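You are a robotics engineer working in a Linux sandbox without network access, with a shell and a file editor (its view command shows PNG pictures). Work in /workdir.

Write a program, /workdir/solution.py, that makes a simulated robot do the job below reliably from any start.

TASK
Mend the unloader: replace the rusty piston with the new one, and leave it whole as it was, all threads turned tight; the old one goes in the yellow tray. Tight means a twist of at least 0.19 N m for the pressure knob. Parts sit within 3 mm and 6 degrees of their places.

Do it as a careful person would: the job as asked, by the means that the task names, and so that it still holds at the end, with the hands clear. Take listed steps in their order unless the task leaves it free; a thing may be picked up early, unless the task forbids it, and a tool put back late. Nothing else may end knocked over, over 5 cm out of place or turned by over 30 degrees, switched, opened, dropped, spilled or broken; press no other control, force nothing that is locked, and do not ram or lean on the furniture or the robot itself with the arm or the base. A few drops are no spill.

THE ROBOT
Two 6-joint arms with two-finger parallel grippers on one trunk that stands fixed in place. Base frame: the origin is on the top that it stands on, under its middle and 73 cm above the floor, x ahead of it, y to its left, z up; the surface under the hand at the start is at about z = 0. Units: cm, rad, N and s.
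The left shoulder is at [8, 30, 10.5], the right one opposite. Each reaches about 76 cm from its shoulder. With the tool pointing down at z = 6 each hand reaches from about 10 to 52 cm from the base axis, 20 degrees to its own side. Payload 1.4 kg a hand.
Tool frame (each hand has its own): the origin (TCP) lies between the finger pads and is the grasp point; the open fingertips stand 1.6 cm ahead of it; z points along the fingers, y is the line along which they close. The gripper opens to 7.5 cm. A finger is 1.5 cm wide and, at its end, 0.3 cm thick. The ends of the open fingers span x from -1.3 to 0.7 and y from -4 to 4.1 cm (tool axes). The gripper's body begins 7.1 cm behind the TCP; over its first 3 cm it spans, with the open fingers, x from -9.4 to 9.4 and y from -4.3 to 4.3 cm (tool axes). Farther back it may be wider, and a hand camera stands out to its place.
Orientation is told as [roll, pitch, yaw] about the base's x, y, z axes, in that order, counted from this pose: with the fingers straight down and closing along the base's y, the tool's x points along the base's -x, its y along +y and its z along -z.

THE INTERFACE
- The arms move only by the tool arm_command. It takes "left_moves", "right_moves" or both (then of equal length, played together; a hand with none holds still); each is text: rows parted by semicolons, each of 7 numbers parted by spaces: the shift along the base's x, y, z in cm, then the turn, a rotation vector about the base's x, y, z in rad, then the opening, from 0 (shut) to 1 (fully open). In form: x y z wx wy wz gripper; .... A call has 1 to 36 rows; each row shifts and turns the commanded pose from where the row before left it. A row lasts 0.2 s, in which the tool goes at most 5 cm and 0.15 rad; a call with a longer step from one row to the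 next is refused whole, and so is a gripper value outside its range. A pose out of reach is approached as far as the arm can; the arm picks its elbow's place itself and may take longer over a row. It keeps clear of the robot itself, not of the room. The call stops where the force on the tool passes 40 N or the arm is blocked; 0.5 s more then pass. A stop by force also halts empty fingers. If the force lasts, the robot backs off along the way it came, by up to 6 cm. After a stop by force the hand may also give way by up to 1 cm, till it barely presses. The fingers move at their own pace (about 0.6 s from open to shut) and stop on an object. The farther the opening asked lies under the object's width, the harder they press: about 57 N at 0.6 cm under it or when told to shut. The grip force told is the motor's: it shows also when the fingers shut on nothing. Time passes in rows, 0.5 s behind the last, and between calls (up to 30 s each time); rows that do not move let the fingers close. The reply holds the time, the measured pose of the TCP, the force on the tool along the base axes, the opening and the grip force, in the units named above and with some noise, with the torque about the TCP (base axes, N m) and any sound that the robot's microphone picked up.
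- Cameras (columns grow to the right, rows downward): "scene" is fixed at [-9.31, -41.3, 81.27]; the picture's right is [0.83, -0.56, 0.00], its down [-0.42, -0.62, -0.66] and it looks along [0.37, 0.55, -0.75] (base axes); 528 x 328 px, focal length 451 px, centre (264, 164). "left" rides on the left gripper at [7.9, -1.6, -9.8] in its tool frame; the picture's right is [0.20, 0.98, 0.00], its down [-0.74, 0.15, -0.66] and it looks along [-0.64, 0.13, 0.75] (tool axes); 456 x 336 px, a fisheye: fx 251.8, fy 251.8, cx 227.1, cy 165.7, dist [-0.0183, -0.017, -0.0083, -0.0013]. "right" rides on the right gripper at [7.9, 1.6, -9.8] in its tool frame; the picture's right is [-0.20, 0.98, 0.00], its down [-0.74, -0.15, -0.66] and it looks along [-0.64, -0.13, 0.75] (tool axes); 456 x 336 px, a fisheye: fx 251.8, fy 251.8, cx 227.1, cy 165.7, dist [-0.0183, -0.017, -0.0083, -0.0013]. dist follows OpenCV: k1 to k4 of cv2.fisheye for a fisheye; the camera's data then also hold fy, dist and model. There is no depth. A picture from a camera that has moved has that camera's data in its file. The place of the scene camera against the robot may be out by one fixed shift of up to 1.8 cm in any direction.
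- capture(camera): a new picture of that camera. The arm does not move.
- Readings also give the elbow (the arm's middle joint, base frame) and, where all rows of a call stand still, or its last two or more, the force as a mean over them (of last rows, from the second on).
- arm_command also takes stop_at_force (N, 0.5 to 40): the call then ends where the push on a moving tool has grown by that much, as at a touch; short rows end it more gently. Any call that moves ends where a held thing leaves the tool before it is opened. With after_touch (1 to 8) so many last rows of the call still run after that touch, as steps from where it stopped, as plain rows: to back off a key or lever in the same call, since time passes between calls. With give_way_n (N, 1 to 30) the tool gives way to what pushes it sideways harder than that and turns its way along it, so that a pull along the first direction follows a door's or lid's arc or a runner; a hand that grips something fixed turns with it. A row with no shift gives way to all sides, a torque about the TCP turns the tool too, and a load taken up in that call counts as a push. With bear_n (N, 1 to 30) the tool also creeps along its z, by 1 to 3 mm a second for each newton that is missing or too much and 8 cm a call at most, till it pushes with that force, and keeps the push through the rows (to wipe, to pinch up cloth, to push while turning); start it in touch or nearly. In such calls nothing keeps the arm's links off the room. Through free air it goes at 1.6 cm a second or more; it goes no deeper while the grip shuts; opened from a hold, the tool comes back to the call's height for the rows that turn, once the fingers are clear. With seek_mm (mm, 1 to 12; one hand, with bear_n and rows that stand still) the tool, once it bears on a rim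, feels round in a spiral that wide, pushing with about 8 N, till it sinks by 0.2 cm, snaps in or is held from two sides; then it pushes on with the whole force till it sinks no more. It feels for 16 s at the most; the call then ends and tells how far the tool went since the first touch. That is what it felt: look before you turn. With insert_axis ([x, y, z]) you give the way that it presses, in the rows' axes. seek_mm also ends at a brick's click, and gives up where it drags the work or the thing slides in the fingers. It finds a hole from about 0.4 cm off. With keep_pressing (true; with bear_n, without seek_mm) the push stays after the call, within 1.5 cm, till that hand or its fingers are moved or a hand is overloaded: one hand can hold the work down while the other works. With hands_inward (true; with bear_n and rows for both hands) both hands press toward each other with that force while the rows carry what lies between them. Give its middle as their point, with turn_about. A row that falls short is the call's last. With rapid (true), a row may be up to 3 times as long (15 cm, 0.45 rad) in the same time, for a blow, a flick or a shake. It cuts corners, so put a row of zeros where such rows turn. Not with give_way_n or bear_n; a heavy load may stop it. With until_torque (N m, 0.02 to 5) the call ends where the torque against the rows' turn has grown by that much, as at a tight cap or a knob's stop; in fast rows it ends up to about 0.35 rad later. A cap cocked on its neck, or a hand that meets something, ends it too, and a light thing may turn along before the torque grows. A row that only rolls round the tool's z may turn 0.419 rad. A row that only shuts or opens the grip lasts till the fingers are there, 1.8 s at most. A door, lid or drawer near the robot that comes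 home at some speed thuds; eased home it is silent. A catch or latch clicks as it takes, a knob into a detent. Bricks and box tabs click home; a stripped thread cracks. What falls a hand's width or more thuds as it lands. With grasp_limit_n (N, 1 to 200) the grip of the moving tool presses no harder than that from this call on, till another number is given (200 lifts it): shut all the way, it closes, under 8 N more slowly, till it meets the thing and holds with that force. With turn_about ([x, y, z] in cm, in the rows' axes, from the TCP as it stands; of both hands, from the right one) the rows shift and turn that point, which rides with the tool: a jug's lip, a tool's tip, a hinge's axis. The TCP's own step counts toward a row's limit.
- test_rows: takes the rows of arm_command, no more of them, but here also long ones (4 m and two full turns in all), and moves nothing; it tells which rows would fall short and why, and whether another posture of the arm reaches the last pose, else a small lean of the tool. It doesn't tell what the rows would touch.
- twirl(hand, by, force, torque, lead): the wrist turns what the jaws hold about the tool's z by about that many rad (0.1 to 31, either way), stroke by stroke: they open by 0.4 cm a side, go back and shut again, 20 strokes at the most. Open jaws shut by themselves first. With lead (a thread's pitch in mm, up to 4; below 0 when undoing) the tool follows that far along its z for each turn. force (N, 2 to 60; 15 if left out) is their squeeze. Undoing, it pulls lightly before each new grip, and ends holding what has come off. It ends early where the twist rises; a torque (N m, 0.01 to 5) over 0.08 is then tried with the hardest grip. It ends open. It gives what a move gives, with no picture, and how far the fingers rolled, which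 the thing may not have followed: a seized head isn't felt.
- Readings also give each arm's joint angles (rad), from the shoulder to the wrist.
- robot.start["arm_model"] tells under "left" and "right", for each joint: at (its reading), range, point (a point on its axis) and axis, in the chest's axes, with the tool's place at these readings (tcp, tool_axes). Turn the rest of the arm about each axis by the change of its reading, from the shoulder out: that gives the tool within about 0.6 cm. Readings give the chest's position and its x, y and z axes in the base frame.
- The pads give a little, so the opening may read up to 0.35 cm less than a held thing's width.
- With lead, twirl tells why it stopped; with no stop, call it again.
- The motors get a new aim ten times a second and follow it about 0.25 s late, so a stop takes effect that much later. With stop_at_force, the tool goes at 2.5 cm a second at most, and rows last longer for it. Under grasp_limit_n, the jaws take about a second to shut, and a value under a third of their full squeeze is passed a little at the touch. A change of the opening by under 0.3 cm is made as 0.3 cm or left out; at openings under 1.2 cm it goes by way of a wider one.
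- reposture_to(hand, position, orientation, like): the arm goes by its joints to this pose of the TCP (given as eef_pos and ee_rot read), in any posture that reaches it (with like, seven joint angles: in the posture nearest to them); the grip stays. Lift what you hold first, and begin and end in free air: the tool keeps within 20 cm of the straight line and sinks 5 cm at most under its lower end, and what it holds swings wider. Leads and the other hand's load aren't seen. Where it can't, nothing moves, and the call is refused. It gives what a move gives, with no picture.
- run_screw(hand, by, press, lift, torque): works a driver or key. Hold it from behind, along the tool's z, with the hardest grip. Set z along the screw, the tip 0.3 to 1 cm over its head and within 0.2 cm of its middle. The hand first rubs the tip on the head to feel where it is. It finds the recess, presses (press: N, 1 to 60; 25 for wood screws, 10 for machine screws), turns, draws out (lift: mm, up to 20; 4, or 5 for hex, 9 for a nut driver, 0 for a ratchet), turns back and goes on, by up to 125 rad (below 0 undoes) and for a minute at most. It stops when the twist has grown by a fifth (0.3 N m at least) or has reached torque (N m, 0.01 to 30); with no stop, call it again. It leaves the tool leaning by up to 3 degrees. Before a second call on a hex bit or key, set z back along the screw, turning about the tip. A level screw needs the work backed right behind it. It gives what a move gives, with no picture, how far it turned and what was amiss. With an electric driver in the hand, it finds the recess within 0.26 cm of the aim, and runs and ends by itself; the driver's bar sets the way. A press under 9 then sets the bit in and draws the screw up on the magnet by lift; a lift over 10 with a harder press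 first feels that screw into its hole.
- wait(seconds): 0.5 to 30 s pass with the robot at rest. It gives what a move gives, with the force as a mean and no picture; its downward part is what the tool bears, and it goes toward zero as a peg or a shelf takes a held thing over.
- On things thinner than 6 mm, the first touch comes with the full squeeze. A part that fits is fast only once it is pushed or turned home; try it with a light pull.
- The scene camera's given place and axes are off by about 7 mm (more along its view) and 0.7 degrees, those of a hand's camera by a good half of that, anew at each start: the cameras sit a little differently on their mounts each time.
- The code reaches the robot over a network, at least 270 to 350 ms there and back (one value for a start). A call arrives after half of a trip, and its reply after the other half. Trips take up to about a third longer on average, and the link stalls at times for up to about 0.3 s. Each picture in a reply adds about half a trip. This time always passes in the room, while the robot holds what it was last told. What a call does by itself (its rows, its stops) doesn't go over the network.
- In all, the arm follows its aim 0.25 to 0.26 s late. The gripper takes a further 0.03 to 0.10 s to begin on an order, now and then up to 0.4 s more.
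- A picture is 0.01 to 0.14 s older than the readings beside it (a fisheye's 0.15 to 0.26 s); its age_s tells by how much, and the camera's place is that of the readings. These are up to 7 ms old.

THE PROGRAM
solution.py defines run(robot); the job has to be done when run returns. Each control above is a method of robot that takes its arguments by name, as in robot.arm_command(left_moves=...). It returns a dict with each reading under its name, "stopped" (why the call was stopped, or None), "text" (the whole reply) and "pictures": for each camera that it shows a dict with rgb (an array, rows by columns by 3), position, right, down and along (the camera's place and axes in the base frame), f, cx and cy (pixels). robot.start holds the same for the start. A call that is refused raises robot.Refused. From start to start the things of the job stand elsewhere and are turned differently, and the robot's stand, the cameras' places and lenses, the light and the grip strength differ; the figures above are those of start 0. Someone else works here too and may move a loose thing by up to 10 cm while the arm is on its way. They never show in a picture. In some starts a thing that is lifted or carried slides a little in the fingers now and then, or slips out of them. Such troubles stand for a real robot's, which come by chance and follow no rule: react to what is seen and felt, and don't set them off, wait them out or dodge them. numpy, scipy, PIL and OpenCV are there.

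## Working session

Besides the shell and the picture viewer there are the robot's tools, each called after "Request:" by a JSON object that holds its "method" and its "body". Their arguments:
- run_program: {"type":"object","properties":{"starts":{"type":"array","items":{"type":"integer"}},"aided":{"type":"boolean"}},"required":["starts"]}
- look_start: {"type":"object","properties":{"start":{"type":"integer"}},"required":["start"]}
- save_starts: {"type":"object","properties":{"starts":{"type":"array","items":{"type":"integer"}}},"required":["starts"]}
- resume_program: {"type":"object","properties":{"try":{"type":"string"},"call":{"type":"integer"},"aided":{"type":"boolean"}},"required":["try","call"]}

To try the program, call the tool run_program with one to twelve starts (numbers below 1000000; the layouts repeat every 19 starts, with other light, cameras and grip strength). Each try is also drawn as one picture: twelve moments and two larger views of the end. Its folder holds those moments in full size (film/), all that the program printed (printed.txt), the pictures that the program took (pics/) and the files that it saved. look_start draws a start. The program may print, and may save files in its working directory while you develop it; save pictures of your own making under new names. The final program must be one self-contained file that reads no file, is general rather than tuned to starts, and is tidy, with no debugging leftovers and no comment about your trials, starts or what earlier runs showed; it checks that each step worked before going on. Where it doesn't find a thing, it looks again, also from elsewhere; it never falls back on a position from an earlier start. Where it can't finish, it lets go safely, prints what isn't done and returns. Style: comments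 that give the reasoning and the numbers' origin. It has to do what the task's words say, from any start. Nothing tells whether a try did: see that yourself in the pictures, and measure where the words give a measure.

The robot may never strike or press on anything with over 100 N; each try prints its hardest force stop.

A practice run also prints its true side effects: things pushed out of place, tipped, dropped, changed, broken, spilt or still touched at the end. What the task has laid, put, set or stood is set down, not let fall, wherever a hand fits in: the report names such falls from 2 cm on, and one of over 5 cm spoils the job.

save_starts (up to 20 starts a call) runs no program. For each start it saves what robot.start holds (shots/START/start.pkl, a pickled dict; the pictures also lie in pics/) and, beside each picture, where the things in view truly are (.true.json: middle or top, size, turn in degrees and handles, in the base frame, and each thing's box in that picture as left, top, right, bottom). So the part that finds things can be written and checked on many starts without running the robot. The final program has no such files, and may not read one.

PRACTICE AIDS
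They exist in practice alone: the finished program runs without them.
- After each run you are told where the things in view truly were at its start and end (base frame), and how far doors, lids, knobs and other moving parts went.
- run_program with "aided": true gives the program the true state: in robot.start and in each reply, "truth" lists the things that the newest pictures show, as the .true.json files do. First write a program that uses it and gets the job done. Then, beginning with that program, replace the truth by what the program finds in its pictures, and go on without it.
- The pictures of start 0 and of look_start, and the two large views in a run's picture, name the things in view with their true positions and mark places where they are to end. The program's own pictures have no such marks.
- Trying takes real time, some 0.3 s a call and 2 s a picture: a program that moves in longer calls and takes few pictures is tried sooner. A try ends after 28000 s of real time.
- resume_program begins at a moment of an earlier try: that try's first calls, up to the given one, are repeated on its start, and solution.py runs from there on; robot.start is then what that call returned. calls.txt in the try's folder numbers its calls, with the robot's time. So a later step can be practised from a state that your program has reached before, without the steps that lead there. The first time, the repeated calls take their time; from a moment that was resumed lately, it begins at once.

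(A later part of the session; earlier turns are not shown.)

```bash
cd /workdir && cat src/60_job.py
```

```text
# ------------------------------------------------------------------------------ the job

TIGHT = 0.5  # N m read at the wrist: the 0.19 asked for, plus the joint's friction, plus margin


class Job:
    def __init__(self, robot):
        self.robot = robot
        self.arms = [Arm(robot, "left"), Arm(robot, "right")]
        self.knob, self.spring, self.guide, self.old, self.new = self.parts = make_parts()
        self.bench = self.main = None
        self.out = None  # the arm that is over the bench; the other one keeps to its rest pose
        self.steps = ([(part, "bench") for part in (self.knob, self.spring, self.guide)] + [(self.old, "tray")]
                      + [(part, "valve") for part in (self.new, self.guide, self.spring, self.knob)])

    def mend(self):
        self.survey()
        while self.steps:
            self.bring(*self.steps[0])
            self.steps.pop(0)

    def bring(self, part, goal):
        """Get a part to the bench, the tray or the valve. What is held awkwardly, or by the
        wrong hand, is set down on the way and taken anew."""
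        for _ in range(12):
            if goal == "bench" == part.place:
                return
            target = self.bench.tray.centre if goal == "tray" else self.bench.valve.foot
            arms = sorted(self.arms, key=lambda arm: apart(arm.base, target))
            if goal == "tray" and self.in_tray(part) and plan_grasp(self.bench, arms, part, part.solid) is None:
                return  # it has fallen in by itself, where no finger fits
            try:
                arm = self.take_from_valve(part) if part.place == "valve" else self.take_from_bench(part, arms)
                if arm is None:
                    continue
                if goal == "tray" and self.scrap(arm, part) or goal == "valve" and self.insert(arm, part):
                    return
                if part.place == "hand":
                    self.park(arm, part, arms)
            except Lost as loss:
                self.recover(part, at(loss.args[0], 0.0))
        raise Failed(f"the {part.name} does not get to the {goal}")

    def withdraw(self):
        """Set down whatever a hand still holds, and get the hands clear."""
        arm, troubles = self.out, (Failed, Lost, self.robot.Refused)
        if arm is None:
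            return
        if arm.load is not None:
            part = self.steps[0][0]
            with suppress(*troubles):
                if apart(arm.pose().point, self.bench.valve.foot) > 1.0:
                    self.park(arm, part, [arm])
            with suppress(*troubles):
                if arm.load is not None:
                    self.press_down(arm, arm.pose(), -0.8)
                    self.let_go(arm, part, "bench")
        with suppress(*troubles):
            self.rest(arm)

    # --- getting about

    def rest(self, arm):
        """Fold an arm up in front of its own shoulder, out of the other one's way."""
        pose = Pose(at(arm.base + [15.0, 3.0 * np.sign(arm.base[1]), 0.0], 16.0), 0.0)
        if self.out is arm:
            self.travel(arm, pose)
            self.out = None
        else:
            self.straight(arm, pose, 3.5)

    def travel(self, arm, goal):
        if self.out not in (None, arm):
            self.rest(self.out)
        self.out = arm
        for _ in range(3):
            poses = route(self.bench, arm, goal)
            if poses is None:
                raise Failed(f"the {arm.side} hand has no clear way to {np.round(goal.point, 1)}")
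            arm.trim *= 0.5  # most of it was friction, which the next move changes
            if arm.follow(poses):
                return
        raise Failed(f"the {arm.side} hand is stopped on its way to {np.round(goal.point, 1)}")

    def straight(self, arm, goal, step=1.0):
        """A slow move along a line that the caller knows to be free."""
        poses = arm.path(arm.pose(), goal, step)
        if poses is None:
            raise Failed(f"the {arm.side} hand cannot reach {np.round(goal.point, 1)}")
        arm.follow(poses)

    def rise(self, arm, height):
        """Straight up, till the lowest point of hand and load is at a height."""
        self.straight(arm, raised(arm, arm.pose(), height))

    def valve_spin(self, arm, part, point):
        """The best spin for lifting a part out of the valve or lowering it in."""
        poses = [Pose(point, spin) for spin in SPINS]
        for n in ranked(self.bench, arm, poses, part, part.opening, part.clear - part.seat + 0.6):
            return poses[n].spin
        raise Failed("the valve is out of reach")

    # --- looking

    def coloured(self, view):
        if self.bench is not None:
            return self.bench.colour(view)
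        places = grid(np.arange(10.0, 36.0), span(20.0, 1.0))
        balance(view, places[view.sees(places)])
        return view

    def look(self, arm):
        return self.coloured(arm.look())

    def scene(self):
        return self.coloured(View(self.robot.capture(camera="scene")["pictures"]["scene"]))

    def survey(self):
        """Find the valve, calibrate both arms on it, and find the leaflet, the tray and the new piston."""
        scenes = [self.scene()]
        for arm in self.arms:
            arm.grip = FULL_OPENING
            self.rest(arm)
        scenes.insert(0, self.scene())
        valve = next(filter(None, (find_valve(view, self.knob) for view in chain(scenes, self.glances()))), None)
        if valve is None:
            raise Failed("the valve is nowhere to be seen")
        self.bench = Bench(valve, self.parts)
        for part in (self.spring, self.guide, self.old):
            part.solid = part.placed(at(valve.foot, part.seat))
        self.knob.solid = self.knob.placed(at(valve.foot, KNOB_SEAT))
        self.main, helper = sorted(self.arms, key=lambda arm: apart(arm.base, valve.foot))
        views = self.calibrate(helper) + self.calibrate(self.main)
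        self.bench.origin = at(self.main.tool()[0] - self.main.read[0], 0.0)
        self.bench.leaflet = find_leaflet(views + scenes, self.bench) or self.bench.leaflet
        self.locate_tray(views + scenes, valve.foot)
        sightings = [find_part(view, self.new, self.bench, at(view.eye, 0.0), 35.0, fallen=False) for view in views]
        if not self.locate(self.new, valve.foot, max(sightings, key=lambda sighting: sighting[0])):
            raise Failed("the new piston is nowhere to be seen")

    def glances(self):
        """Pictures of the bench's middle from the resting hands."""
        for arm, spin in product(self.arms, (0.7, 1.3)):
            pose = arm.pose()
            self.straight(arm, Pose(pose.point, -spin * np.sign(arm.base[1])))
            view = self.look(arm)
            self.rest(arm)
            yield view

    def calibrate(self, arm):
        """Look at the valve from all round and fit the arm's model to what it shows. Gives the pictures."""
        valve, looks = self.bench.valve, []
        # The first look is from well clear, as the valve's place may be 3 cm off until then.
        for swing, back, height in ((0.0, 9.0, 16.0), (0.8, 7.0, 13.8), (1.6, 2.5, 13.8), (0.0, 1.0, 13.8),
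                                    (-1.6, 2.5, 13.8), (-0.8, 7.0, 13.8)):
            yaw = arm.bearing(valve.foot) + swing
            point = at(valve.foot - back * heading(yaw), height)
            pose = arm.leaned(Pose(point, yaw - arm.bearing(point)), 0.5 if looks else 0.8)
            if pose is None or self.bench.clearance(arm.skin(pose)) < 1.2 or route(self.bench, arm, pose) is None:
                continue
            self.travel(arm, pose)
            view = self.look(arm)
            looks.append((view, arm.read))
            # In the mean of the pictures the fingers stay sharp and all else blurs.
            mean = copy(view)
            mean.rgb = np.mean([view.rgb for view, _ in looks], 0)
            arm.mount = measure_mount(self.coloured(mean), arm.told_mount) or arm.mount
            if anchor_on_knob(arm.placed(view, arm.tool()), valve, self.bench.solids()):
                information = sight_valve(view, valve, self.bench.solids(), (1.0, 0.1), with_disc=True)
                if information is not None:
                    arm.note_sighting(view, information)
                    arm.calibrate(valve)
        if arm is self.main and len(arm.sightings) < 3:
            raise Failed("the valve does not show well enough to steer by")
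        return [arm.placed(view, arm.tool(read)) for view, read in looks]

    def look_at_valve(self, arm):
        """Look, and take the arm's last bit of error here out by the valve's plate."""
        view = self.look(arm)
        solids = self.bench.solids() + ([] if arm.load is None else [arm.held()])
        eye, axes = view.eye, view.axes
        if sight_valve(view, self.bench.valve, solids, (0.2, 0.003)) is not None:
            top = at(self.bench.valve.foot, 7.0)
            arm.shift = arm.shift + top - (eye + axes @ view.axes.T @ (top - view.eye))
        return arm.placed(view, arm.tool())

    def measure_load(self, arm, part, view):
        if part is not self.old:  # nothing has to fit with that one, and its rust blurs its edges
            arm.hold(part, find_load(view, part, arm.held(), arm.tool()[1]).in_axes(*arm.tool()))

    def sweep(self, near):
        """Pictures of the bench, first round a place; in the end each spot has been seen from two sides."""
        places = self.bench.places(2.0)
        worth = np.exp(-apart(places, near) / 10.0)
        options = list(viewpoints(self.bench, [arm for arm in self.arms if arm.load] or self.arms, places))
        for _ in range(min(len(options), 20)):
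            gains = [worth @ shown * (1.0 if arm is self.out else 0.5) for arm, _, shown in options]
            arm, pose, shown = options.pop(np.argmax(gains))
            if arm.load is None:
                arm.grip = FULL_OPENING
            if route(self.bench, arm, pose) is not None:
                self.travel(arm, pose)
                worth[shown] *= 0.1
                yield self.look(arm)

    def locate_tray(self, views, near):
        more = self.sweep(near)
        while (tray := find_tray(views, self.bench)) is None:
            views = views + [next(more, None)]
            if views[-1] is None:
                raise Failed("the yellow tray is nowhere to be seen")
        self.bench.tray = tray

    def locate(self, part, near, best=(0.0, None)):
        """Sweep the bench till a part shows plainly; else its best likeness has to do. False if there is none."""
        views = self.sweep(near)
        while best[0] < PLAIN * part.sure and (view := next(views, None)):
            best = max(best, find_part(view, part, self.bench, at(view.eye, 0.0), 28.0), key=lambda found: found[0])
        part.solid = best[1]
        return part.solid is not None

    def recover(self, part, near):
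        """Find a part that has slipped out of the fingers or is not where it was."""
        arm, foot = self.out, self.bench.valve.foot
        part.place, part.solid = "bench", None
        arm.set_grip(max(part.opening, arm.opening))
        over_valve = arm is self.main and apart(near, foot) < 3.0
        if over_valve:
            self.travel(arm, Pose(at(foot, part.clear + part.height + FINGERTIP + 0.5), arm.pose().spin))
            score, solid = find_in_valve(self.look_at_valve(arm), part, self.bench)
            if score > IN_VALVE:
                part.place, part.solid = "valve", part.placed(at(foot, part.seat)) if part is self.old else solid
                return
        if not self.locate(part, near):
            if not over_valve:
                raise Failed(f"the {part.name} is lost")
            part.place, part.solid = "valve", part.placed(at(foot, part.seat))  # the fingers will tell

    def notice_changes(self, view, arm, part, place):
        """Someone may have moved the tray or another part to where the hand is about to go down."""
        self.bench.tray = find_tray([view], self.bench) or self.bench.tray
        for other in self.parts:
            if other.place == "bench" and other is not part and apart(other.solid.middle, place) < 17.0:
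                score, solid = find_part(view, other, self.bench, at(place, 0.0), 6.0, fallen=False,
                                         solids=[arm.held()] if arm.load else [])
                if score > PLAIN * other.sure and apart(solid.middle, other.solid.middle) > 2.0:
                    other.solid = solid

    def resight(self, view, part, radius):
        """Note where a part on the bench is now. True if that is about where it was thought to be."""
        known = part.solid
        score, solid = find_part(view, part, self.bench, at(known.middle, 0.0), 2.0, likely=known.axis)
        if score < PLAIN * part.sure and radius > 2.0:
            score, solid = find_part(view, part, self.bench, at(known.middle, 0.0), radius, likely=known.axis)
            if solid is None:
                raise Lost(known.middle)
        part.solid = solid or known
        return apart(part.solid.middle, known.middle) < 1.2 and part.solid.axis @ known.axis > 0.95

    # --- taking

    def grasp(self, arm, part):
        """Shut the fingers on a part. True if the grip reads its width; if not, they open again."""
        opening = arm.grip
        if not arm.set_grip(0.0, part.width):
            arm.set_grip(opening)
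            return False
        load = part.solid.in_axes(*arm.tool())
        # The fingers centre the part between them and square it to their pads.
        arm.hold(part, part.about(load.middle * [1, 0, 1], unit(load.axis * [1, 0, 1])))
        part.place, part.solid = "hand", None
        return True

    def take_from_valve(self, part):
        """Gives the arm that holds the part, free over the valve."""
        arm, point = self.main, part.solid.foot + part.hold * UP
        pose = Pose(point, -1.7 if part is self.knob else self.valve_spin(arm, part, point))
        arm.grip = part.opening
        self.travel(arm, raised(arm, pose, part.solid.foot[2] + part.height + 1.0))
        self.look_at_valve(arm)
        if part is self.knob:
            self.unscrew(arm)
        else:
            self.straight(arm, pose)
            arm.settle(pose, 0.1)
            self.look_at_valve(arm)
            arm.settle(pose, 0.1)
            if not self.grasp(arm, part):
                raise Lost(point)
        self.straight(arm, Pose(at(self.bench.valve.foot, part.clear + 0.8), arm.pose().spin), 0.5)
        self.measure_load(arm, part, self.look_at_valve(arm))
        return arm

    def take_from_bench(self, part, arms):
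        """Gives the arm that holds the part, or None if the grasp has to be planned anew."""
        grasp = plan_grasp(self.bench, arms, part, part.solid)
        if grasp is None:
            raise Failed(f"no hand can get at the {part.name}")
        arm = grasp.arm
        arm.grip = grasp.opening
        self.travel(arm, raised(arm, grasp_pose(grasp, part, part.solid), TRANSIT + 0.5))
        view = self.look(arm)
        if not self.resight(view, part, 12.0):
            return None
        self.notice_changes(view, arm, part, part.solid.middle)
        pose = grasp_pose(grasp, part, part.solid)
        if pose is None or merit(self.bench, arm, pose, part, grasp.opening) is None:
            return None
        self.straight(arm, raised(arm, pose, part.solid.middle[2] + part.solid.extent(UP) + 1.0))
        self.straight(arm, pose)
        arm.settle(pose, 0.15)
        if not self.resight(self.look(arm), part, 2.0):
            return None
        arm.settle(grasp_pose(grasp, part, part.solid) or pose, 0.12)
        if not self.grasp(arm, part):
            return None
        self.rise(arm, 2.5)
        self.measure_load(arm, part, self.look(arm))
        return arm

    # --- setting down

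    def press_down(self, arm, pose, lowest, steer_above=-np.inf):
        """Go down from a pose in steps till something holds the tip up; gives the pose asked last.

        The arm is a spring of about 3.5 N a cm, so a step or two too many press with 2 N.
        """
        height = arm.pose().point[2]
        while height > lowest:
            pose = pose._replace(point=pose.point - 0.4 * UP)
            arm.follow([pose])
            height, before = arm.pose().point[2], height
            if before - height < 0.14 and height - pose.point[2] > 0.45:
                break
            if height > steer_above:
                arm.trim += 0.6 * arm.error(pose) * [1, 1, 0, 1, 1, 1]
        return pose

    def relax(self, arm):
        """Take the strain off the arm, so that it does not spring when the fingers open."""
        pose = arm.pose()
        arm.trim *= 0.5
        arm.follow([pose._replace(point=pose.point - 0.1 * UP)])

    def let_go(self, arm, part, place):
        self.relax(arm)
        part.place, part.solid = place, arm.held()
        arm.empty()
        arm.set_grip(part.opening)

    def set_down(self, arm, part, choose_pose):
        """Carry the load to where a function says, and set it down if that place still is good
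        in a close picture. False if the function knows no place."""
        for _ in range(4):
            pose = choose_pose()
            if pose is None:
                break
            self.travel(arm, raised(arm, pose, TRANSIT))
            view, floor = self.look(arm), pose.point[2]
            self.measure_load(arm, part, view)
            if floor == TRAY_FLOOR and find_tray([view], self.bench) is None:
                self.locate_tray([view], pose.point)
                continue
            self.notice_changes(view, arm, part, pose.point)
            if self.bench.floor(pose.point)[2] != floor or merit(self.bench, arm, pose, part, part.opening) is None:
                continue
            above = pose._replace(point=pose.point + 0.7 * UP)
            self.straight(arm, above)
            self.press_down(arm, above, floor - 0.8)
            solid = landed(arm, part, pose._replace(point=at(arm.pose().point, floor)))
            self.let_go(arm, part, "bench")
            part.solid = solid
            self.rise(arm, TRANSIT + 0.5)
            self.resight(self.look(arm), part, 2.0)
            return True
        return False

    def park(self, arm, part, arms):
        if not self.set_down(arm, part, lambda: parking_pose(self.bench, arm, part, arms)):
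            raise Failed(f"there is no free spot for the {part.name}")

    def scrap(self, arm, part):
        """True if the part has been set down in the tray and is seen there."""
        return self.set_down(arm, part, lambda: tray_pose(self.bench, arm, part)) and self.in_tray(part)

    def in_tray(self, part):
        return part.place == "bench" and self.bench.to_tray(part.solid.middle - 20 * UP) < -0.8

    # --- fitting

    def wiggle(self, arm, pose, radius):
        """Circle round a pose that presses lightly. True if the part sank."""
        height = arm.pose().point[2]
        ring = radius * heading(np.linspace(0, 2.25 * np.pi, 10))
        arm.follow([pose._replace(point=pose.point + offset) for offset in ring] + [pose])
        return arm.pose().point[2] < height - 0.2

    def lower_in(self, arm, part, pose):
        """Lower a part that hangs over the valve. True if it came down to its seat."""
        for _ in range(4):
            pose = self.press_down(arm, pose, part.seat - 0.8, steer_above=part.entry - 0.2)
            near_seat = arm.pose().point[2] < part.seat + 0.22
            # Friction swallows some 1.5 mm of each circle.
            if not any(self.wiggle(arm, pose, radius) for radius in ((0.3,) if near_seat else (0.3, 0.45, 0.6))):
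                break
        return abs(arm.pose().point[2] - part.seat) < 0.3

    def holds_squarely(self, arm, part):
        """In any other grasp the fingers would meet the valve before the part is seated."""
        return arm is self.main and -arm.load.axis[2] > np.cos(0.15) and arm.tip[2] > part.hold - 0.5

    def insert(self, arm, part):
        """Fit a part into the valve. True if it sits, by touch and in the picture."""
        if not self.holds_squarely(arm, part):
            return False
        foot = self.bench.valve.foot
        spin = 1.7 if part is self.knob else self.valve_spin(arm, part, at(foot, part.seat))
        hover = Pose(at(foot, part.clear + 0.7), spin)
        self.travel(arm, hover)
        for _ in range(3):
            for _ in range(2):
                self.measure_load(arm, part, self.look_at_valve(arm))
                if not self.holds_squarely(arm, part):
                    return False
                arm.settle(arm.leaned(hover, 0.5), 0.08)
            pose = Pose(at(foot, part.entry + 0.7), spin)
            if part.clear > part.entry + 1.0:
                self.straight(arm, pose, 0.4)
            else:
                pose = hover
            if self.lower_in(arm, part, pose):
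                break
            self.straight(arm, hover, 0.5)
        else:
            return False
        if part is self.knob:
            home = self.screw_on(arm)
        else:
            self.let_go(arm, part, "valve")
            home, part.solid = True, part.placed(at(foot, part.seat))
        self.rise(arm, part.solid.foot[2] + part.height + 1.0)
        score, solid = find_in_valve(self.look_at_valve(arm), part, self.bench)
        if score > IN_VALVE and solid.foot[2] > part.solid.foot[2] + 0.35:
            home, part.solid = False, solid
        return home

    # --- the knob

    def stroke_range(self, arm):
        """The least and the most spin that the wrist allows round the knob."""
        point = at(self.bench.valve.foot, KNOB_SEAT + self.knob.hold + 1.0)
        spins = [spin for spin in span(2.2, 0.05) if arm.leaned(Pose(point, spin), 0.04) is not None]
        if not spins:
            raise Failed("the knob is out of reach")
        return spins[0] + 0.1, spins[-1] - 0.1

    def grip_knob(self, arm, spin):
        """Swing the open hand round the knob and take hold of it."""
        pose = Pose(self.knob.solid.foot + self.knob.hold * UP, spin)
        arm.follow(arm.path(arm.pose(), pose, step=1.0, angle=0.3), rapid=True)
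        arm.settle(pose, 0.15, tries=2)
        if not self.grasp(arm, self.knob):
            raise Lost(pose.point)

    def free_knob(self, arm, height):
        """Let go of the knob, whose foot now is at this height."""
        self.knob.place, self.knob.solid = "valve", self.knob.placed(at(self.bench.valve.foot, height))
        arm.empty()
        arm.set_grip(FULL_OPENING)

    def unscrew(self, arm):
        """Undo the knob stroke by stroke, till it comes up with the hand."""
        low, high = self.stroke_range(arm)
        for _ in range(14):
            height = self.knob.solid.foot[2]
            self.grip_knob(arm, low)
            start = arm.pose()
            rise = np.clip(self.knob.seat - height, 0, (high - low) / (2 * np.pi) * THREAD_PITCH)
            end = Pose(start.point + rise * UP, high)
            arm.follow(arm.path(start, end, angle=0.25), rapid=True)
            before = arm.pose().point[2]
            # A pull of about 3 N lifts it once it has left the thread.
            arm.follow(arm.path(end, end._replace(point=end.point + 0.9 * UP), step=0.45))
            if arm.pose().point[2] > before + 0.4:
                return
            self.free_knob(arm, height + rise)
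        raise Failed("the knob does not come off")

    def screw_on(self, arm):
        """Turn the held knob till it is tight, and let go. True if that took the whole thread."""
        low, high = self.stroke_range(arm)
        turned = 0.0
        for stroke in range(12):
            if stroke:
                self.grip_knob(arm, high)
            start = arm.pose()
            # It is pressed down lightly, so that the thread takes.
            pose, firm = start._replace(point=start.point - 0.5 * UP), 0
            while pose.spin > low and firm < 2:
                # The wrist twists by 9 N m a rad, and the knob stiffens over its last 0.17 rad.
                # So near the thread's end the steps are shorter than that, and shorter still in it.
                free = THREAD_TURN - 1.0 - turned - (start.spin - pose.spin)
                step = 0.025 if arm.twist > 0.17 else max(free, 0.13)
                end = pose._replace(spin=max(pose.spin - step, low))
                arm.follow([pose] + arm.path(pose, end, angle=0.25), rapid=True)
                pose, firm = end, firm + 1 if arm.twist > TIGHT else 0
            turned += start.spin - arm.pose().spin
            if firm == 2:
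                self.relax(arm)
            self.free_knob(arm, max(self.knob.seat - turned / (2 * np.pi) * THREAD_PITCH, KNOB_SEAT))
            if firm == 2:
                return turned > THREAD_TURN - np.pi
        return False


def run(robot):
    job = Job(robot)
    try:
        job.mend()
    except (Failed, robot.Refused) as trouble:
        left = ", ".join(f"{part.name} to the {goal}" for part, goal in job.steps)
        print(f"Stopped: {trouble}. Not done: {left}.")
    job.withdraw()
```

```bash
cd /workdir && cat src/10_basics.py src/20_view.py
```

```text
"""Replace the rusty piston of the unloader valve and put the valve together again.

From the bottom up the valve is: body, piston, guide, spring, knob (see its leaflet).
Only the knob has a thread; the other parts lie loose under it.

The joint readings are degrees off and the parts fit within 2 mm, so each arm is
first calibrated on the valve with its own camera. After that every grasp and every
fit is aimed by a close picture, ended by touch and checked before the next step.

Lengths are in cm and angles in rad, in the base frame unless a comment says otherwise.
Sizes of things were measured in calibrated close pictures and by the grip's opening.
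"""
from collections import namedtuple
from contextlib import suppress
from copy import copy
from dataclasses import dataclass
from itertools import chain, islice, product

import cv2
import numpy as np
from scipy.optimize import least_squares
from scipy.spatial.transform import Rotation


class Failed(Exception):
    """The job cannot go on."""


class Lost(Exception):
    """A part has left the fingers, or is not where it was thought to be. Tells where that was."""


# ---------------------------------------------------------------------------- geometry

X, Y, UP = np.eye(3)
TOOL_DOWN = np.diag([-1.0, 1.0, -1.0])  # the tool's axes at roll = pitch = yaw = 0


def turn(vector):
    """The matrix of a rotation vector."""
    return cv2.Rodrigues(np.asarray(vector, float))[0]


def turn_of(matrix):
    """The rotation vector of a matrix."""
    return cv2.Rodrigues(matrix)[0].ravel()


def length(vectors):
    return np.linalg.norm(vectors, axis=-1)


def unit(vectors):
    return vectors / (length(vectors)[..., None] + 1e-12)


def at(place, z):
    """The point over or under a place at height z."""
    return np.array([place[0], place[1], z], float)


def apart(a, b):
    """The level distance between places."""
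    return length(np.asarray(a)[..., :2] - np.asarray(b)[..., :2])


def wrapped(angle, period=2 * np.pi):
    return (angle + period / 2) % period - period / 2


def heading(angle):
    return np.stack([np.cos(angle), np.sin(angle), np.zeros_like(angle)], -1)


def grid(xs, ys, zs=(0.0,)):
    return np.stack(np.meshgrid(xs, ys, zs, indexing="ij"), -1).reshape(-1, 3).astype(float)


def span(half, step):
    """Evenly spaced values from -half to half."""
    return np.linspace(-half, half, 2 * round(half / step) + 1)


@dataclass
class Solid:
    """A stack of cylinders, each (radius, from, to) along an axis that starts at the foot."""

    sections: tuple
    foot: np.ndarray
    axis: np.ndarray

    @property
    def middle(self):
        return self.foot + max(high for _, _, high in self.sections) / 2 * self.axis

    @property
    def tilt(self):
        return np.arccos(np.clip(self.axis[2], -1, 1))

    def in_axes(self, position, axes):
        return Solid(self.sections, (self.foot - position) @ axes, self.axis @ axes)

    def from_axes(self, position, axes):
        return Solid(self.sections, position + axes @ self.foot, axes @ self.axis)

    def extent(self, direction):
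        """How far it reaches from its middle along a direction."""
        cosine = self.axis @ direction
        return (self.foot - self.middle) @ direction + max(
            end * cosine + radius * np.sqrt(max(1 - cosine ** 2, 0)) for radius, *ends in self.sections for end in ends)

    def _split(self, vectors):
        along = vectors @ self.axis
        return along, vectors - along[..., None] * self.axis

    def distance(self, points):
        """How far each point lies outside (below 0: inside)."""
        along, across = self._split(points - self.foot)
        gaps = []
        for radius, low, high in self.sections:
            out = np.stack([length(across) - radius, np.maximum(low - along, along - high)], -1)
            gaps.append(length(np.maximum(out, 0)) + np.minimum(out.max(-1), 0))
        return np.min(gaps, 0)

    def crosses(self, eye, points, margin=0.0, beyond=False):
        """Which sight lines meet the solid before their point (with beyond: anywhere)."""
        eye_along, eye_across = self._split(eye - self.foot)
        along, across = self._split(points - eye)
        along = np.where(abs(along) < 1e-9, 1e-9, along)
        nearest = -(across @ eye_across) / (length(across) ** 2 + 1e-12)
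        met = np.zeros(along.shape, bool)
        for radius, low, high in self.sections:
            a, b = (low - margin - eye_along) / along, (high + margin - eye_along) / along
            first = np.maximum(np.minimum(a, b), 0)
            last = np.minimum(np.maximum(a, b), np.inf if beyond else 1)
            gap = length(eye_across + np.clip(nearest, first, last)[..., None] * across)
            met |= (first < last) & (gap < radius + margin)
        return met

    def skin(self):
        """Points on the rims, enough to keep the solid clear of other things."""
        side = unit(np.cross(self.axis, X if abs(self.axis[0]) < 0.7 else Y))
        ring = heading(np.arange(12) * np.pi / 6) @ [side, np.cross(self.axis, side), self.axis]
        return np.vstack([self.foot + end * self.axis + radius * ring
                          for radius, *ends in self.sections for end in ends])


# -------------------------------------------------------------------------- the things

# Picture layers. A thing is higher in its layer than what lies round it. STEEL is the
# brightness with either sign, since polished steel mirrors whatever is near.
BRIGHT, DARK, RED, BLUE, YELLOW, GREEN, STEEL = range(7)


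@dataclass(eq=False)
class Part:
    name: str
    sections: tuple  # cylinders (radius, from, to), counted from the foot
    layer: int  # the layer that its outline shows in
    marks: tuple  # circles on it, (radius, height, layer): the layer is higher above or within
    tint: float  # its blue layer over its bright one
    sure: float  # the contrast from which an outline counts as the part
    tilts: tuple  # the angles from upright at which it can lie after a fall
    width: float  # what the grip reads on it
    hold: float  # height of the TCP over the foot in a grasp from above
    pinch: float  # how far from the foot a leaning hand takes it
    seat: float  # height of the foot when it sits in the valve
    entry: float  # height of the foot where the tightest fit begins
    clear: float  # height of the foot from which it is free to move sideways
    place: str = "valve"  # or "bench" (which takes in the tray), or "hand"
    solid: Solid = None  # where it is, if known and not in a hand

    @property
    def height(self):
        return max(high for _, _, high in self.sections)

    @property
    def opening(self):
        """An opening that leaves 1.3 cm on each side of its widest place."""
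        return 2 * max(radius for radius, _, _ in self.sections) + 2.6

    def placed(self, foot, axis=UP):
        return Solid(self.sections, np.asarray(foot, float), np.asarray(axis, float))

    def about(self, middle, axis):
        return self.placed(middle - self.height / 2 * axis, axis)


PISTON = ((0.89, 0.0, 1.15), (0.57, 1.15, 4.3))
DISC_RADIUS, DISC_HEIGHT = 1.107, 5.95  # the red disc on the knob, over the knob's foot
NECK_TOP = 5.6
KNOB_SEAT = 4.4  # the knob's foot when it is screwed home
THREAD_TRAVEL, THREAD_PITCH = 0.6, 0.15
THREAD_TURN = 2 * np.pi * THREAD_TRAVEL / THREAD_PITCH  # four turns


def make_parts():
    """Knob, spring, guide, rusty piston and new piston.

    The fingertips stand 1.6 cm ahead of the TCP. The holds keep them 0.25 cm over the
    valve's neck (piston, guide), over the guide (spring) and 0.9 cm over the foot (knob).
    """
    piston = dict(sections=PISTON, tilts=(1.66,), width=1.1, hold=4.45, pinch=3.1,
                  seat=3.0, entry=NECK_TOP, clear=NECK_TOP)
    # The new piston mirrors the bench. What shows of it is its dark green O-ring and
    # the light on its chamfers.
    bands = ((0.89, 0.25, GREEN), (0.89, 0.36, DARK), (0.89, 0.82, BRIGHT), (0.89, 1.14, BRIGHT),
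             (0.63, 1.15, DARK), (0.58, 4.17, BRIGHT), (0.48, 4.3, DARK))
    return (
        Part("knob", ((2.24, 0.0, 5.7), (1.8, 5.7, DISC_HEIGHT)), DARK, ((DISC_RADIUS, DISC_HEIGHT, RED),),
             tint=0.0, sure=0.55, tilts=(np.pi / 2, np.pi), width=4.4, hold=2.5, pinch=3.8,
             seat=KNOB_SEAT + THREAD_TRAVEL, entry=NECK_TOP, clear=9.7),
        Part("spring", ((1.21, 0.0, 2.95), (1.27, 0.17, 2.83)), BLUE, ((0.92, 2.95, DARK),),
             tint=0.7, sure=0.45, tilts=(np.pi / 2,), width=2.55, hold=2.3, pinch=1.9,
             seat=6.5, entry=6.9, clear=7.4),
        Part("guide", ((0.95, 0.0, 0.7), (1.475, 0.7, 1.57), (0.85, 1.57, 1.95)), BRIGHT,
             ((0.61, 0.0, DARK), (1.475, 1.48, BRIGHT), (0.61, 1.95, DARK)),
             tint=-0.1, sure=0.5, tilts=(0.93, np.pi / 2, np.pi), width=2.88, hold=2.65, pinch=1.2,
             seat=4.8, entry=7.4, clear=7.4),
        Part("rusty piston", layer=DARK, marks=(), tint=-0.7, sure=0.5, **piston),
        Part("new piston", layer=STEEL, marks=bands, tint=0.0, sure=0.25, place="bench", **piston),
    )


PLATE_HALF, PLATE_TOP = (3.215, 5.617), 0.3
WASHER_AT, WASHER_RADIUS = (2.2, 4.5, 0.515), 0.576
TRAY_HALF, TRAY_FLOOR, TRAY_RIM = (5.0, 6.5), 0.4, 2.2


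@dataclass
class Valve:
    """The valve's body, bolted to the bench. Its ports lie along its own y."""

    foot: np.ndarray
    yaw: float

    @property
    def axes(self):
        return turn(self.yaw * UP)

    def solids(self):
        ports = Solid(((1.35, -4.8, 4.8),), at(self.foot, 2.0), self.axes[:, 1])
        return [ports, Solid(((2.75, 0.6, 3.7), (2.1, 3.7, 4.4), (1.7, 4.4, NECK_TOP)), self.foot, UP)]


# ---------------------------------------------------------------------------- the hand

FULL_OPENING = 7.5
FINGERTIP = 1.6
# A finger's outline as its own camera sees it, in tool axes, with y counted from its pad:
# down the outer front edge, round the tip and back along the pad's rear edge.
FINGER_OUTLINE = np.array([
    [0.79, 2.14, -4.9], [0.8, 1.35, -3.0], [0.77, 0.66, -1.29], [0.74, 0.46, 0.0],
    [0.7, 0.21, 1.52], [0.56, -0.01, 1.59], [-0.43, -0.03, 1.54], [-1.76, -0.03, 0.0],
    [-3.05, 0.05, -1.5], [-4.37, 0.14, -3.0]])


def finger_section(z):
    """The rear edge (tool x) and the thickness of a finger, which is a wedge, at tool z."""
    rear = -0.45 - 0.86 * (FINGERTIP - z)
    return rear, np.interp(z, FINGER_OUTLINE[:5, 2], FINGER_OUTLINE[:5, 1])


def inside_hand(points, opening, margin):
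    """Which points, in tool axes, lie within the fingers or the gripper's body."""
    x, y, z = np.moveaxis(points, -1, 0)
    rear, thickness = finger_section(z)
    out = abs(y) - opening / 2
    finger = ((z < FINGERTIP + margin) & (rear - margin < x) & (x < 0.8 + margin)
              & (-margin < out) & (out < thickness + margin))
    return finger | ((z < -5.0) & (x < 1.5) & (abs(y) < 7.0))


def hand_points(opening):
    """Points on the hand's skin in tool axes; the body's box is that of the robot's data."""
    points = []
    for z in np.arange(FINGERTIP, -7.0, -0.85):
        rear, thickness = finger_section(z)
        pads = opening / 2 + np.array([0.0, thickness])
        points.append(grid(np.linspace(rear, 0.8, 2 + int(-rear)), np.r_[pads, -pads], [z]))
    points.append(grid(span(9.4, 1.2), span(4.3, 1.1), [-7.1]))
    points.append(grid([-9.4, 0.0, 9.4], [-4.3, 4.3], [-10.0, -13.0]))
    points.append(grid([-9.4, 0.0], [-4.3, 4.3], [-17.0, -21.0]))
    return np.vstack(points)


def downward(pitch):
    """The way down in tool axes. With a pitch over 0 the camera's side is the low one."""
    return np.array([np.sin(pitch), 0.0, np.cos(pitch)])


def finger_depth(pitch):
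    return (FINGER_OUTLINE @ downward(pitch)).max()


def least_height(pitch):
    """How high the TCP has to stay over a floor, for the fingers' sake and for the body's."""
    return max(finger_depth(pitch) + 0.15, 9.4 * abs(np.sin(pitch)) - 7.1 * np.cos(pitch) + 0.7)


def landing(part, load):
    """The tool's pitch for setting a load (a Solid in tool axes) down, and the tilt that it then has.

    That is the most upright of its resting tilts that the hand can give it. None of the
    parts tips over from 0.2 rad, so that much may be left for it to rock the rest of the way.
    """
    upright = np.arctan2(-load.axis[0], -load.axis[2])
    for tilt in (0.0, *part.tilts):
        for lacking in (0.0, 0.1, 0.2):
            pitch = upright - np.sign(upright) * (tilt + lacking)
            depth = load.middle @ downward(pitch) + load.extent(downward(pitch))
            if abs(pitch) < 0.9 and depth > least_height(pitch) - 0.1:
                return pitch, tilt
    return 0.0, load.tilt


# ---------------------------------------------------------------------------- pictures

# Points along edges, the direction out of the thing at each, and the layer to look in.
Outline = namedtuple("Outline", "points outward layers")
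# The shift and turn that bring an outline onto its edges, the share of its points that
# found one, and the information matrix of the six numbers.
Fit = namedtuple("Fit", "shift turn share information")


def outline_of(points, outward, layer):
    return Outline(points, np.broadcast_to(outward, points.shape), np.full(len(points), layer))


def joined(outlines):
    return Outline(*map(np.concatenate, zip(*outlines)))


def kept(outline, keep):
    return Outline(*(column[keep] for column in outline))


def picture_axes(picture):
    columns = np.array([picture["right"], picture["down"], picture["along"]]).T
    return Rotation.from_matrix(columns).as_matrix()


class View:
    """A picture and the camera that took it; a hand's camera also knows its mount and grip."""

    def __init__(self, picture, mount=None, opening=None):
        self.rgb = np.asarray(picture["rgb"], np.float32)
        self.size = np.array(self.rgb.shape[1::-1])
        self.focal = np.array([picture["f"], picture.get("fy", picture["f"])])
        self.centre = np.array([picture["cx"], picture["cy"]])
        self.dist = picture["dist"] if picture.get("model") == "fisheye" else None
        self.eye, self.axes = np.array(picture["position"], float), picture_axes(picture)
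        self.mount, self.opening = mount, opening
        self.set_colours(np.median(self.rgb, (0, 1)))

    def set_colours(self, grey):
        """Make the layers, in units of the bench's grey, which takes out light and cast."""
        red, green, blue = np.moveaxis(cv2.GaussianBlur(self.rgb, (0, 0), 0.6) / (grey + 1), -1, 0)
        bright = (red + green + blue) / 3
        faint_green = 5 * cv2.GaussianBlur(green - (red + blue) / 2, (0, 0), 0.8)  # for the O-ring
        self.layers = np.array([bright, -bright, red - (green + blue) / 2, blue - (red + green) / 2,
                                (red + green) / 2 - blue, faint_green, bright], np.float32)

    def _lens(self, angle):
        return 1 + sum(k * angle ** (2 * n + 2) for n, k in enumerate(self.dist))

    def project(self, points):
        local = (points - self.eye) @ self.axes
        if self.dist is None:
            scale = 1 / np.maximum(local[..., 2], 1e-6)
        else:
            radius = length(local[..., :2]) + 1e-12
            angle = np.minimum(np.arctan2(radius, local[..., 2]), 1.3)  # the lens ends sooner
            scale = angle * self._lens(angle) / radius
        return self.centre + self.focal * local[..., :2] * scale[..., None]

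    def rays(self, pixels):
        flat = (pixels - self.centre) / self.focal
        angle = radius = length(flat)[..., None]
        if self.dist is None:
            angle = np.arctan(radius)
        else:
            for _ in range(8):
                angle = radius / self._lens(np.minimum(angle, 1.3))
        return np.concatenate([unit(flat) * np.sin(angle), np.cos(angle)], -1) @ self.axes.T

    def on_level(self, pixels, z):
        """Where the pixels' rays meet the level plane at height z."""
        rays = self.rays(pixels)
        return self.eye + rays * (z - self.eye[2]) / np.minimum(rays[..., 2:], -1e-6)

    def sample(self, layers, pixels):
        """Layer values at an array of pixels with two leading axes."""
        u, v = np.moveaxis(np.clip(pixels, 1, self.size - 2), -1, 0)
        stack = self.layers.reshape(-1, self.size[0])
        return cv2.remap(stack, np.float32(u), np.float32(v + layers * self.size[1]), cv2.INTER_CUBIC)

    def value(self, layer, points):
        """A layer's values where a list of points shows."""
        pixels = self.project(points).reshape(-1, 2)
        padded = np.resize(pixels, (len(pixels) // 1000 + 1, 1000, 2))
        return self.sample(layer, padded).ravel()[:len(pixels)].reshape(points.shape[:-1])

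    def sees(self, points, solids=(), margin=0.15):
        """Which points are in the picture and hidden by neither the hand nor the solids."""
        pixels = self.project(points)
        seen = ((pixels > 3) & (pixels < self.size - 4)).all(-1)
        if self.dist is not None:
            seen &= length(pixels - self.centre) < 0.49 * self.size[0]  # the fisheye's circle
        if self.mount is not None:
            eye, axes = self.mount
            lines = (points[seen] - self.eye) @ self.axes @ axes.T
            # The hand lies between 5 and 15 cm from its camera.
            steps = np.minimum(np.arange(5.0, 15.1, 0.4), length(lines)[:, None] - 2 * margin)
            along = eye + unit(lines)[:, None] * steps[..., None]
            seen[seen] = ~inside_hand(along, self.opening, margin).any(1)
        for solid in solids:
            seen &= ~solid.crosses(self.eye, points, margin)
        return seen

    def edges(self, outline):
        """An outline's pixels and their outward normals in the picture."""
        pixels = self.project(outline.points)
        rays = unit(outline.points - self.eye)
        return pixels, unit(self.project(outline.points + 0.01 * np.cross(
            rays, np.cross(outline.outward, rays))) - pixels)


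def squared_to_sight(points, tangents, outward, eye):
    """The direction out of an edge that is square both to the edge and to the sight line."""
    normals = unit(np.cross(tangents, points - eye))
    return normals * np.where((normals * outward).sum(-1) < 0, -1, 1)[:, None]


def circle_outline(centre, axis, radius, layer, eye, count):
    side = unit(np.cross(axis, centre - eye) + 1e-6 * X)
    spokes = heading((np.arange(count) + 0.5) * 2 * np.pi / count) @ [side, np.cross(axis, side), axis]
    points = centre + radius * spokes
    return outline_of(points, squared_to_sight(points, np.cross(axis, spokes), spokes, eye), layer)


def contrast(view, outline, pixels, normals, gap, free=None):
    """For each row of pixels, how well it parts the inside from the outside, from -1 to 1.

    Each point counts up to a step of 0.2 greys, so that a few strong edges cannot win.
    With a mask, only free pixels count; a row may lose a third of its points unpunished.
    """
    steps = (view.sample(outline.layers, pixels - gap * normals)
             - view.sample(outline.layers, pixels + gap * normals))
    steps = np.clip(np.where(outline.layers == STEEL, abs(steps), steps) / 0.2, -1, 1)
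    if free is None:
        return steps.mean(1)
    counts = cv2.remap(free, np.float32(pixels), None, cv2.INTER_NEAREST)
    return (steps * counts).sum(1) / np.maximum(counts.sum(1), 0.67 * steps.shape[1])


def strongest_edges(view, layers, pixels, normals, reach):
    """Offset along its normal (pixels) and strength of the best edge near each pixel."""
    offsets = span(reach + 1, 0.5)
    line = pixels[:, None] + offsets[:, None] * normals[:, None]
    aside = normals[:, None, ::-1] * [1, -1]
    profile = np.mean([view.sample(layers[:, None], line + k * aside) for k in (-1, 0, 1)], 0)
    fall = profile[:, :-2] - profile[:, 2:]
    fall = np.where(layers[:, None] == STEEL, abs(fall), fall)
    best = 1 + np.argmax(fall[:, 1:-1] * np.exp(-0.5 * (offsets[2:-2] / reach) ** 2), 1)
    before, peak, after = (fall[np.arange(len(best)), best + k] for k in (-1, 0, 1))
    fraction = 0.5 * (before - after) / np.minimum(before - 2 * peak + after, -1e-9)
    return offsets[best + 1] + 0.5 * np.clip(fraction, -1, 1), peak


def fit_outline(view, outline, pivot, sigma, axes=np.eye(3), reaches=(5, 3, 2, 2)):
    """Move an outline rigidly onto the picture's edges.

    sigma is the doubt in its shift along and its turn about the given axes through the pivot.
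    """
    prior = np.diag(1 / np.square(sigma))
    move, information = np.zeros(6), np.zeros((6, 6))
    if len(outline.points) < 10:
        return Fit(move[:3], np.eye(3), 0.0, information)

    def moved():
        spin = turn(axes @ move[3:])
        points = (outline.points - pivot) @ spin.T + pivot + axes @ move[:3]
        return Outline(points, outline.outward @ spin.T, outline.layers)

    for reach in reaches:
        pixels, normals = view.edges(moved())
        offsets, strength = strongest_edges(view, outline.layers, pixels, normals, reach)
        targets = pixels + offsets[:, None] * normals
        # Grain alone makes falls of about 0.015 greys a pixel; from 0.07 on an edge is sure.
        trust = np.clip((strength - 0.015) / 0.055, 0, 1)
        for _ in range(4):
            points = moved().points
            misses = [((view.project(points + nudge) - targets) * normals).sum(1)
                      for nudge in np.vstack([np.zeros(3), 1e-3 * np.eye(3)])]
            miss, slopes = misses[0], (np.array(misses[1:]) - misses[0]).T / 1e-3
            jacobian = np.hstack([slopes @ axes, np.cross(points - pivot, slopes) @ axes])
            # Neighbouring points share their errors, so each counts as good to 0.6 pixel only.
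            weights = trust / (1 + (4 * miss / reach) ** 2) / 0.6 ** 2
            information = jacobian.T @ (jacobian * weights[:, None])
            move -= np.linalg.solve(information + prior, jacobian.T @ (weights * miss) + prior @ move)
    share = np.mean((abs(miss) < 0.8) & (trust > 0.1))
    return Fit(axes @ move[:3], turn(axes @ move[3:]), share, information)


def shifted_onto_edges(view, outline, shifts, gap):
    """The outline at the best of the given shifts, and that shift."""
    pixels = view.project(outline.points + shifts[:, None])
    shift = shifts[np.argmax(contrast(view, outline, pixels, view.edges(outline)[1], gap))]
    return outline._replace(points=outline.points + shift), shift


def measure_mount(view, nominal):
    """The camera's true place and axes in the tool frame, from its view of the open fingers."""
    view.eye, view.axes = nominal
    share = (np.arange(7) + 0.5)[:, None, None] / 7
    runs = np.diff(FINGER_OUTLINE, axis=0)
    points = (FINGER_OUTLINE[:-1] + share * runs).reshape(-1, 3) + view.opening / 2 * Y
    fingers = []
    for side in (1, -1):
        corners, tangents = points * [1, side, 1], np.tile(runs, (7, 1)) * [1, side, 1]
        fingers.append(outline_of(corners, side * unit(np.cross(corners - view.eye, tangents)), DARK))
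    # The mount is off by about 4 mm and 0.4 degrees, by the robot's data.
    shifts = grid(span(0.96, 0.12), span(0.7, 0.1), span(0.96, 0.12))
    outline, shift = shifted_onto_edges(view, joined(fingers), shifts, 2.5)
    fit = fit_outline(view, outline, view.eye + shift, [0.4] * 3 + [0.005] * 3, reaches=(4, 3, 2, 2))
    if fit.share < 0.6:
        return None
    return view.eye - fit.turn.T @ (shift + fit.shift), fit.turn.T @ view.axes
```

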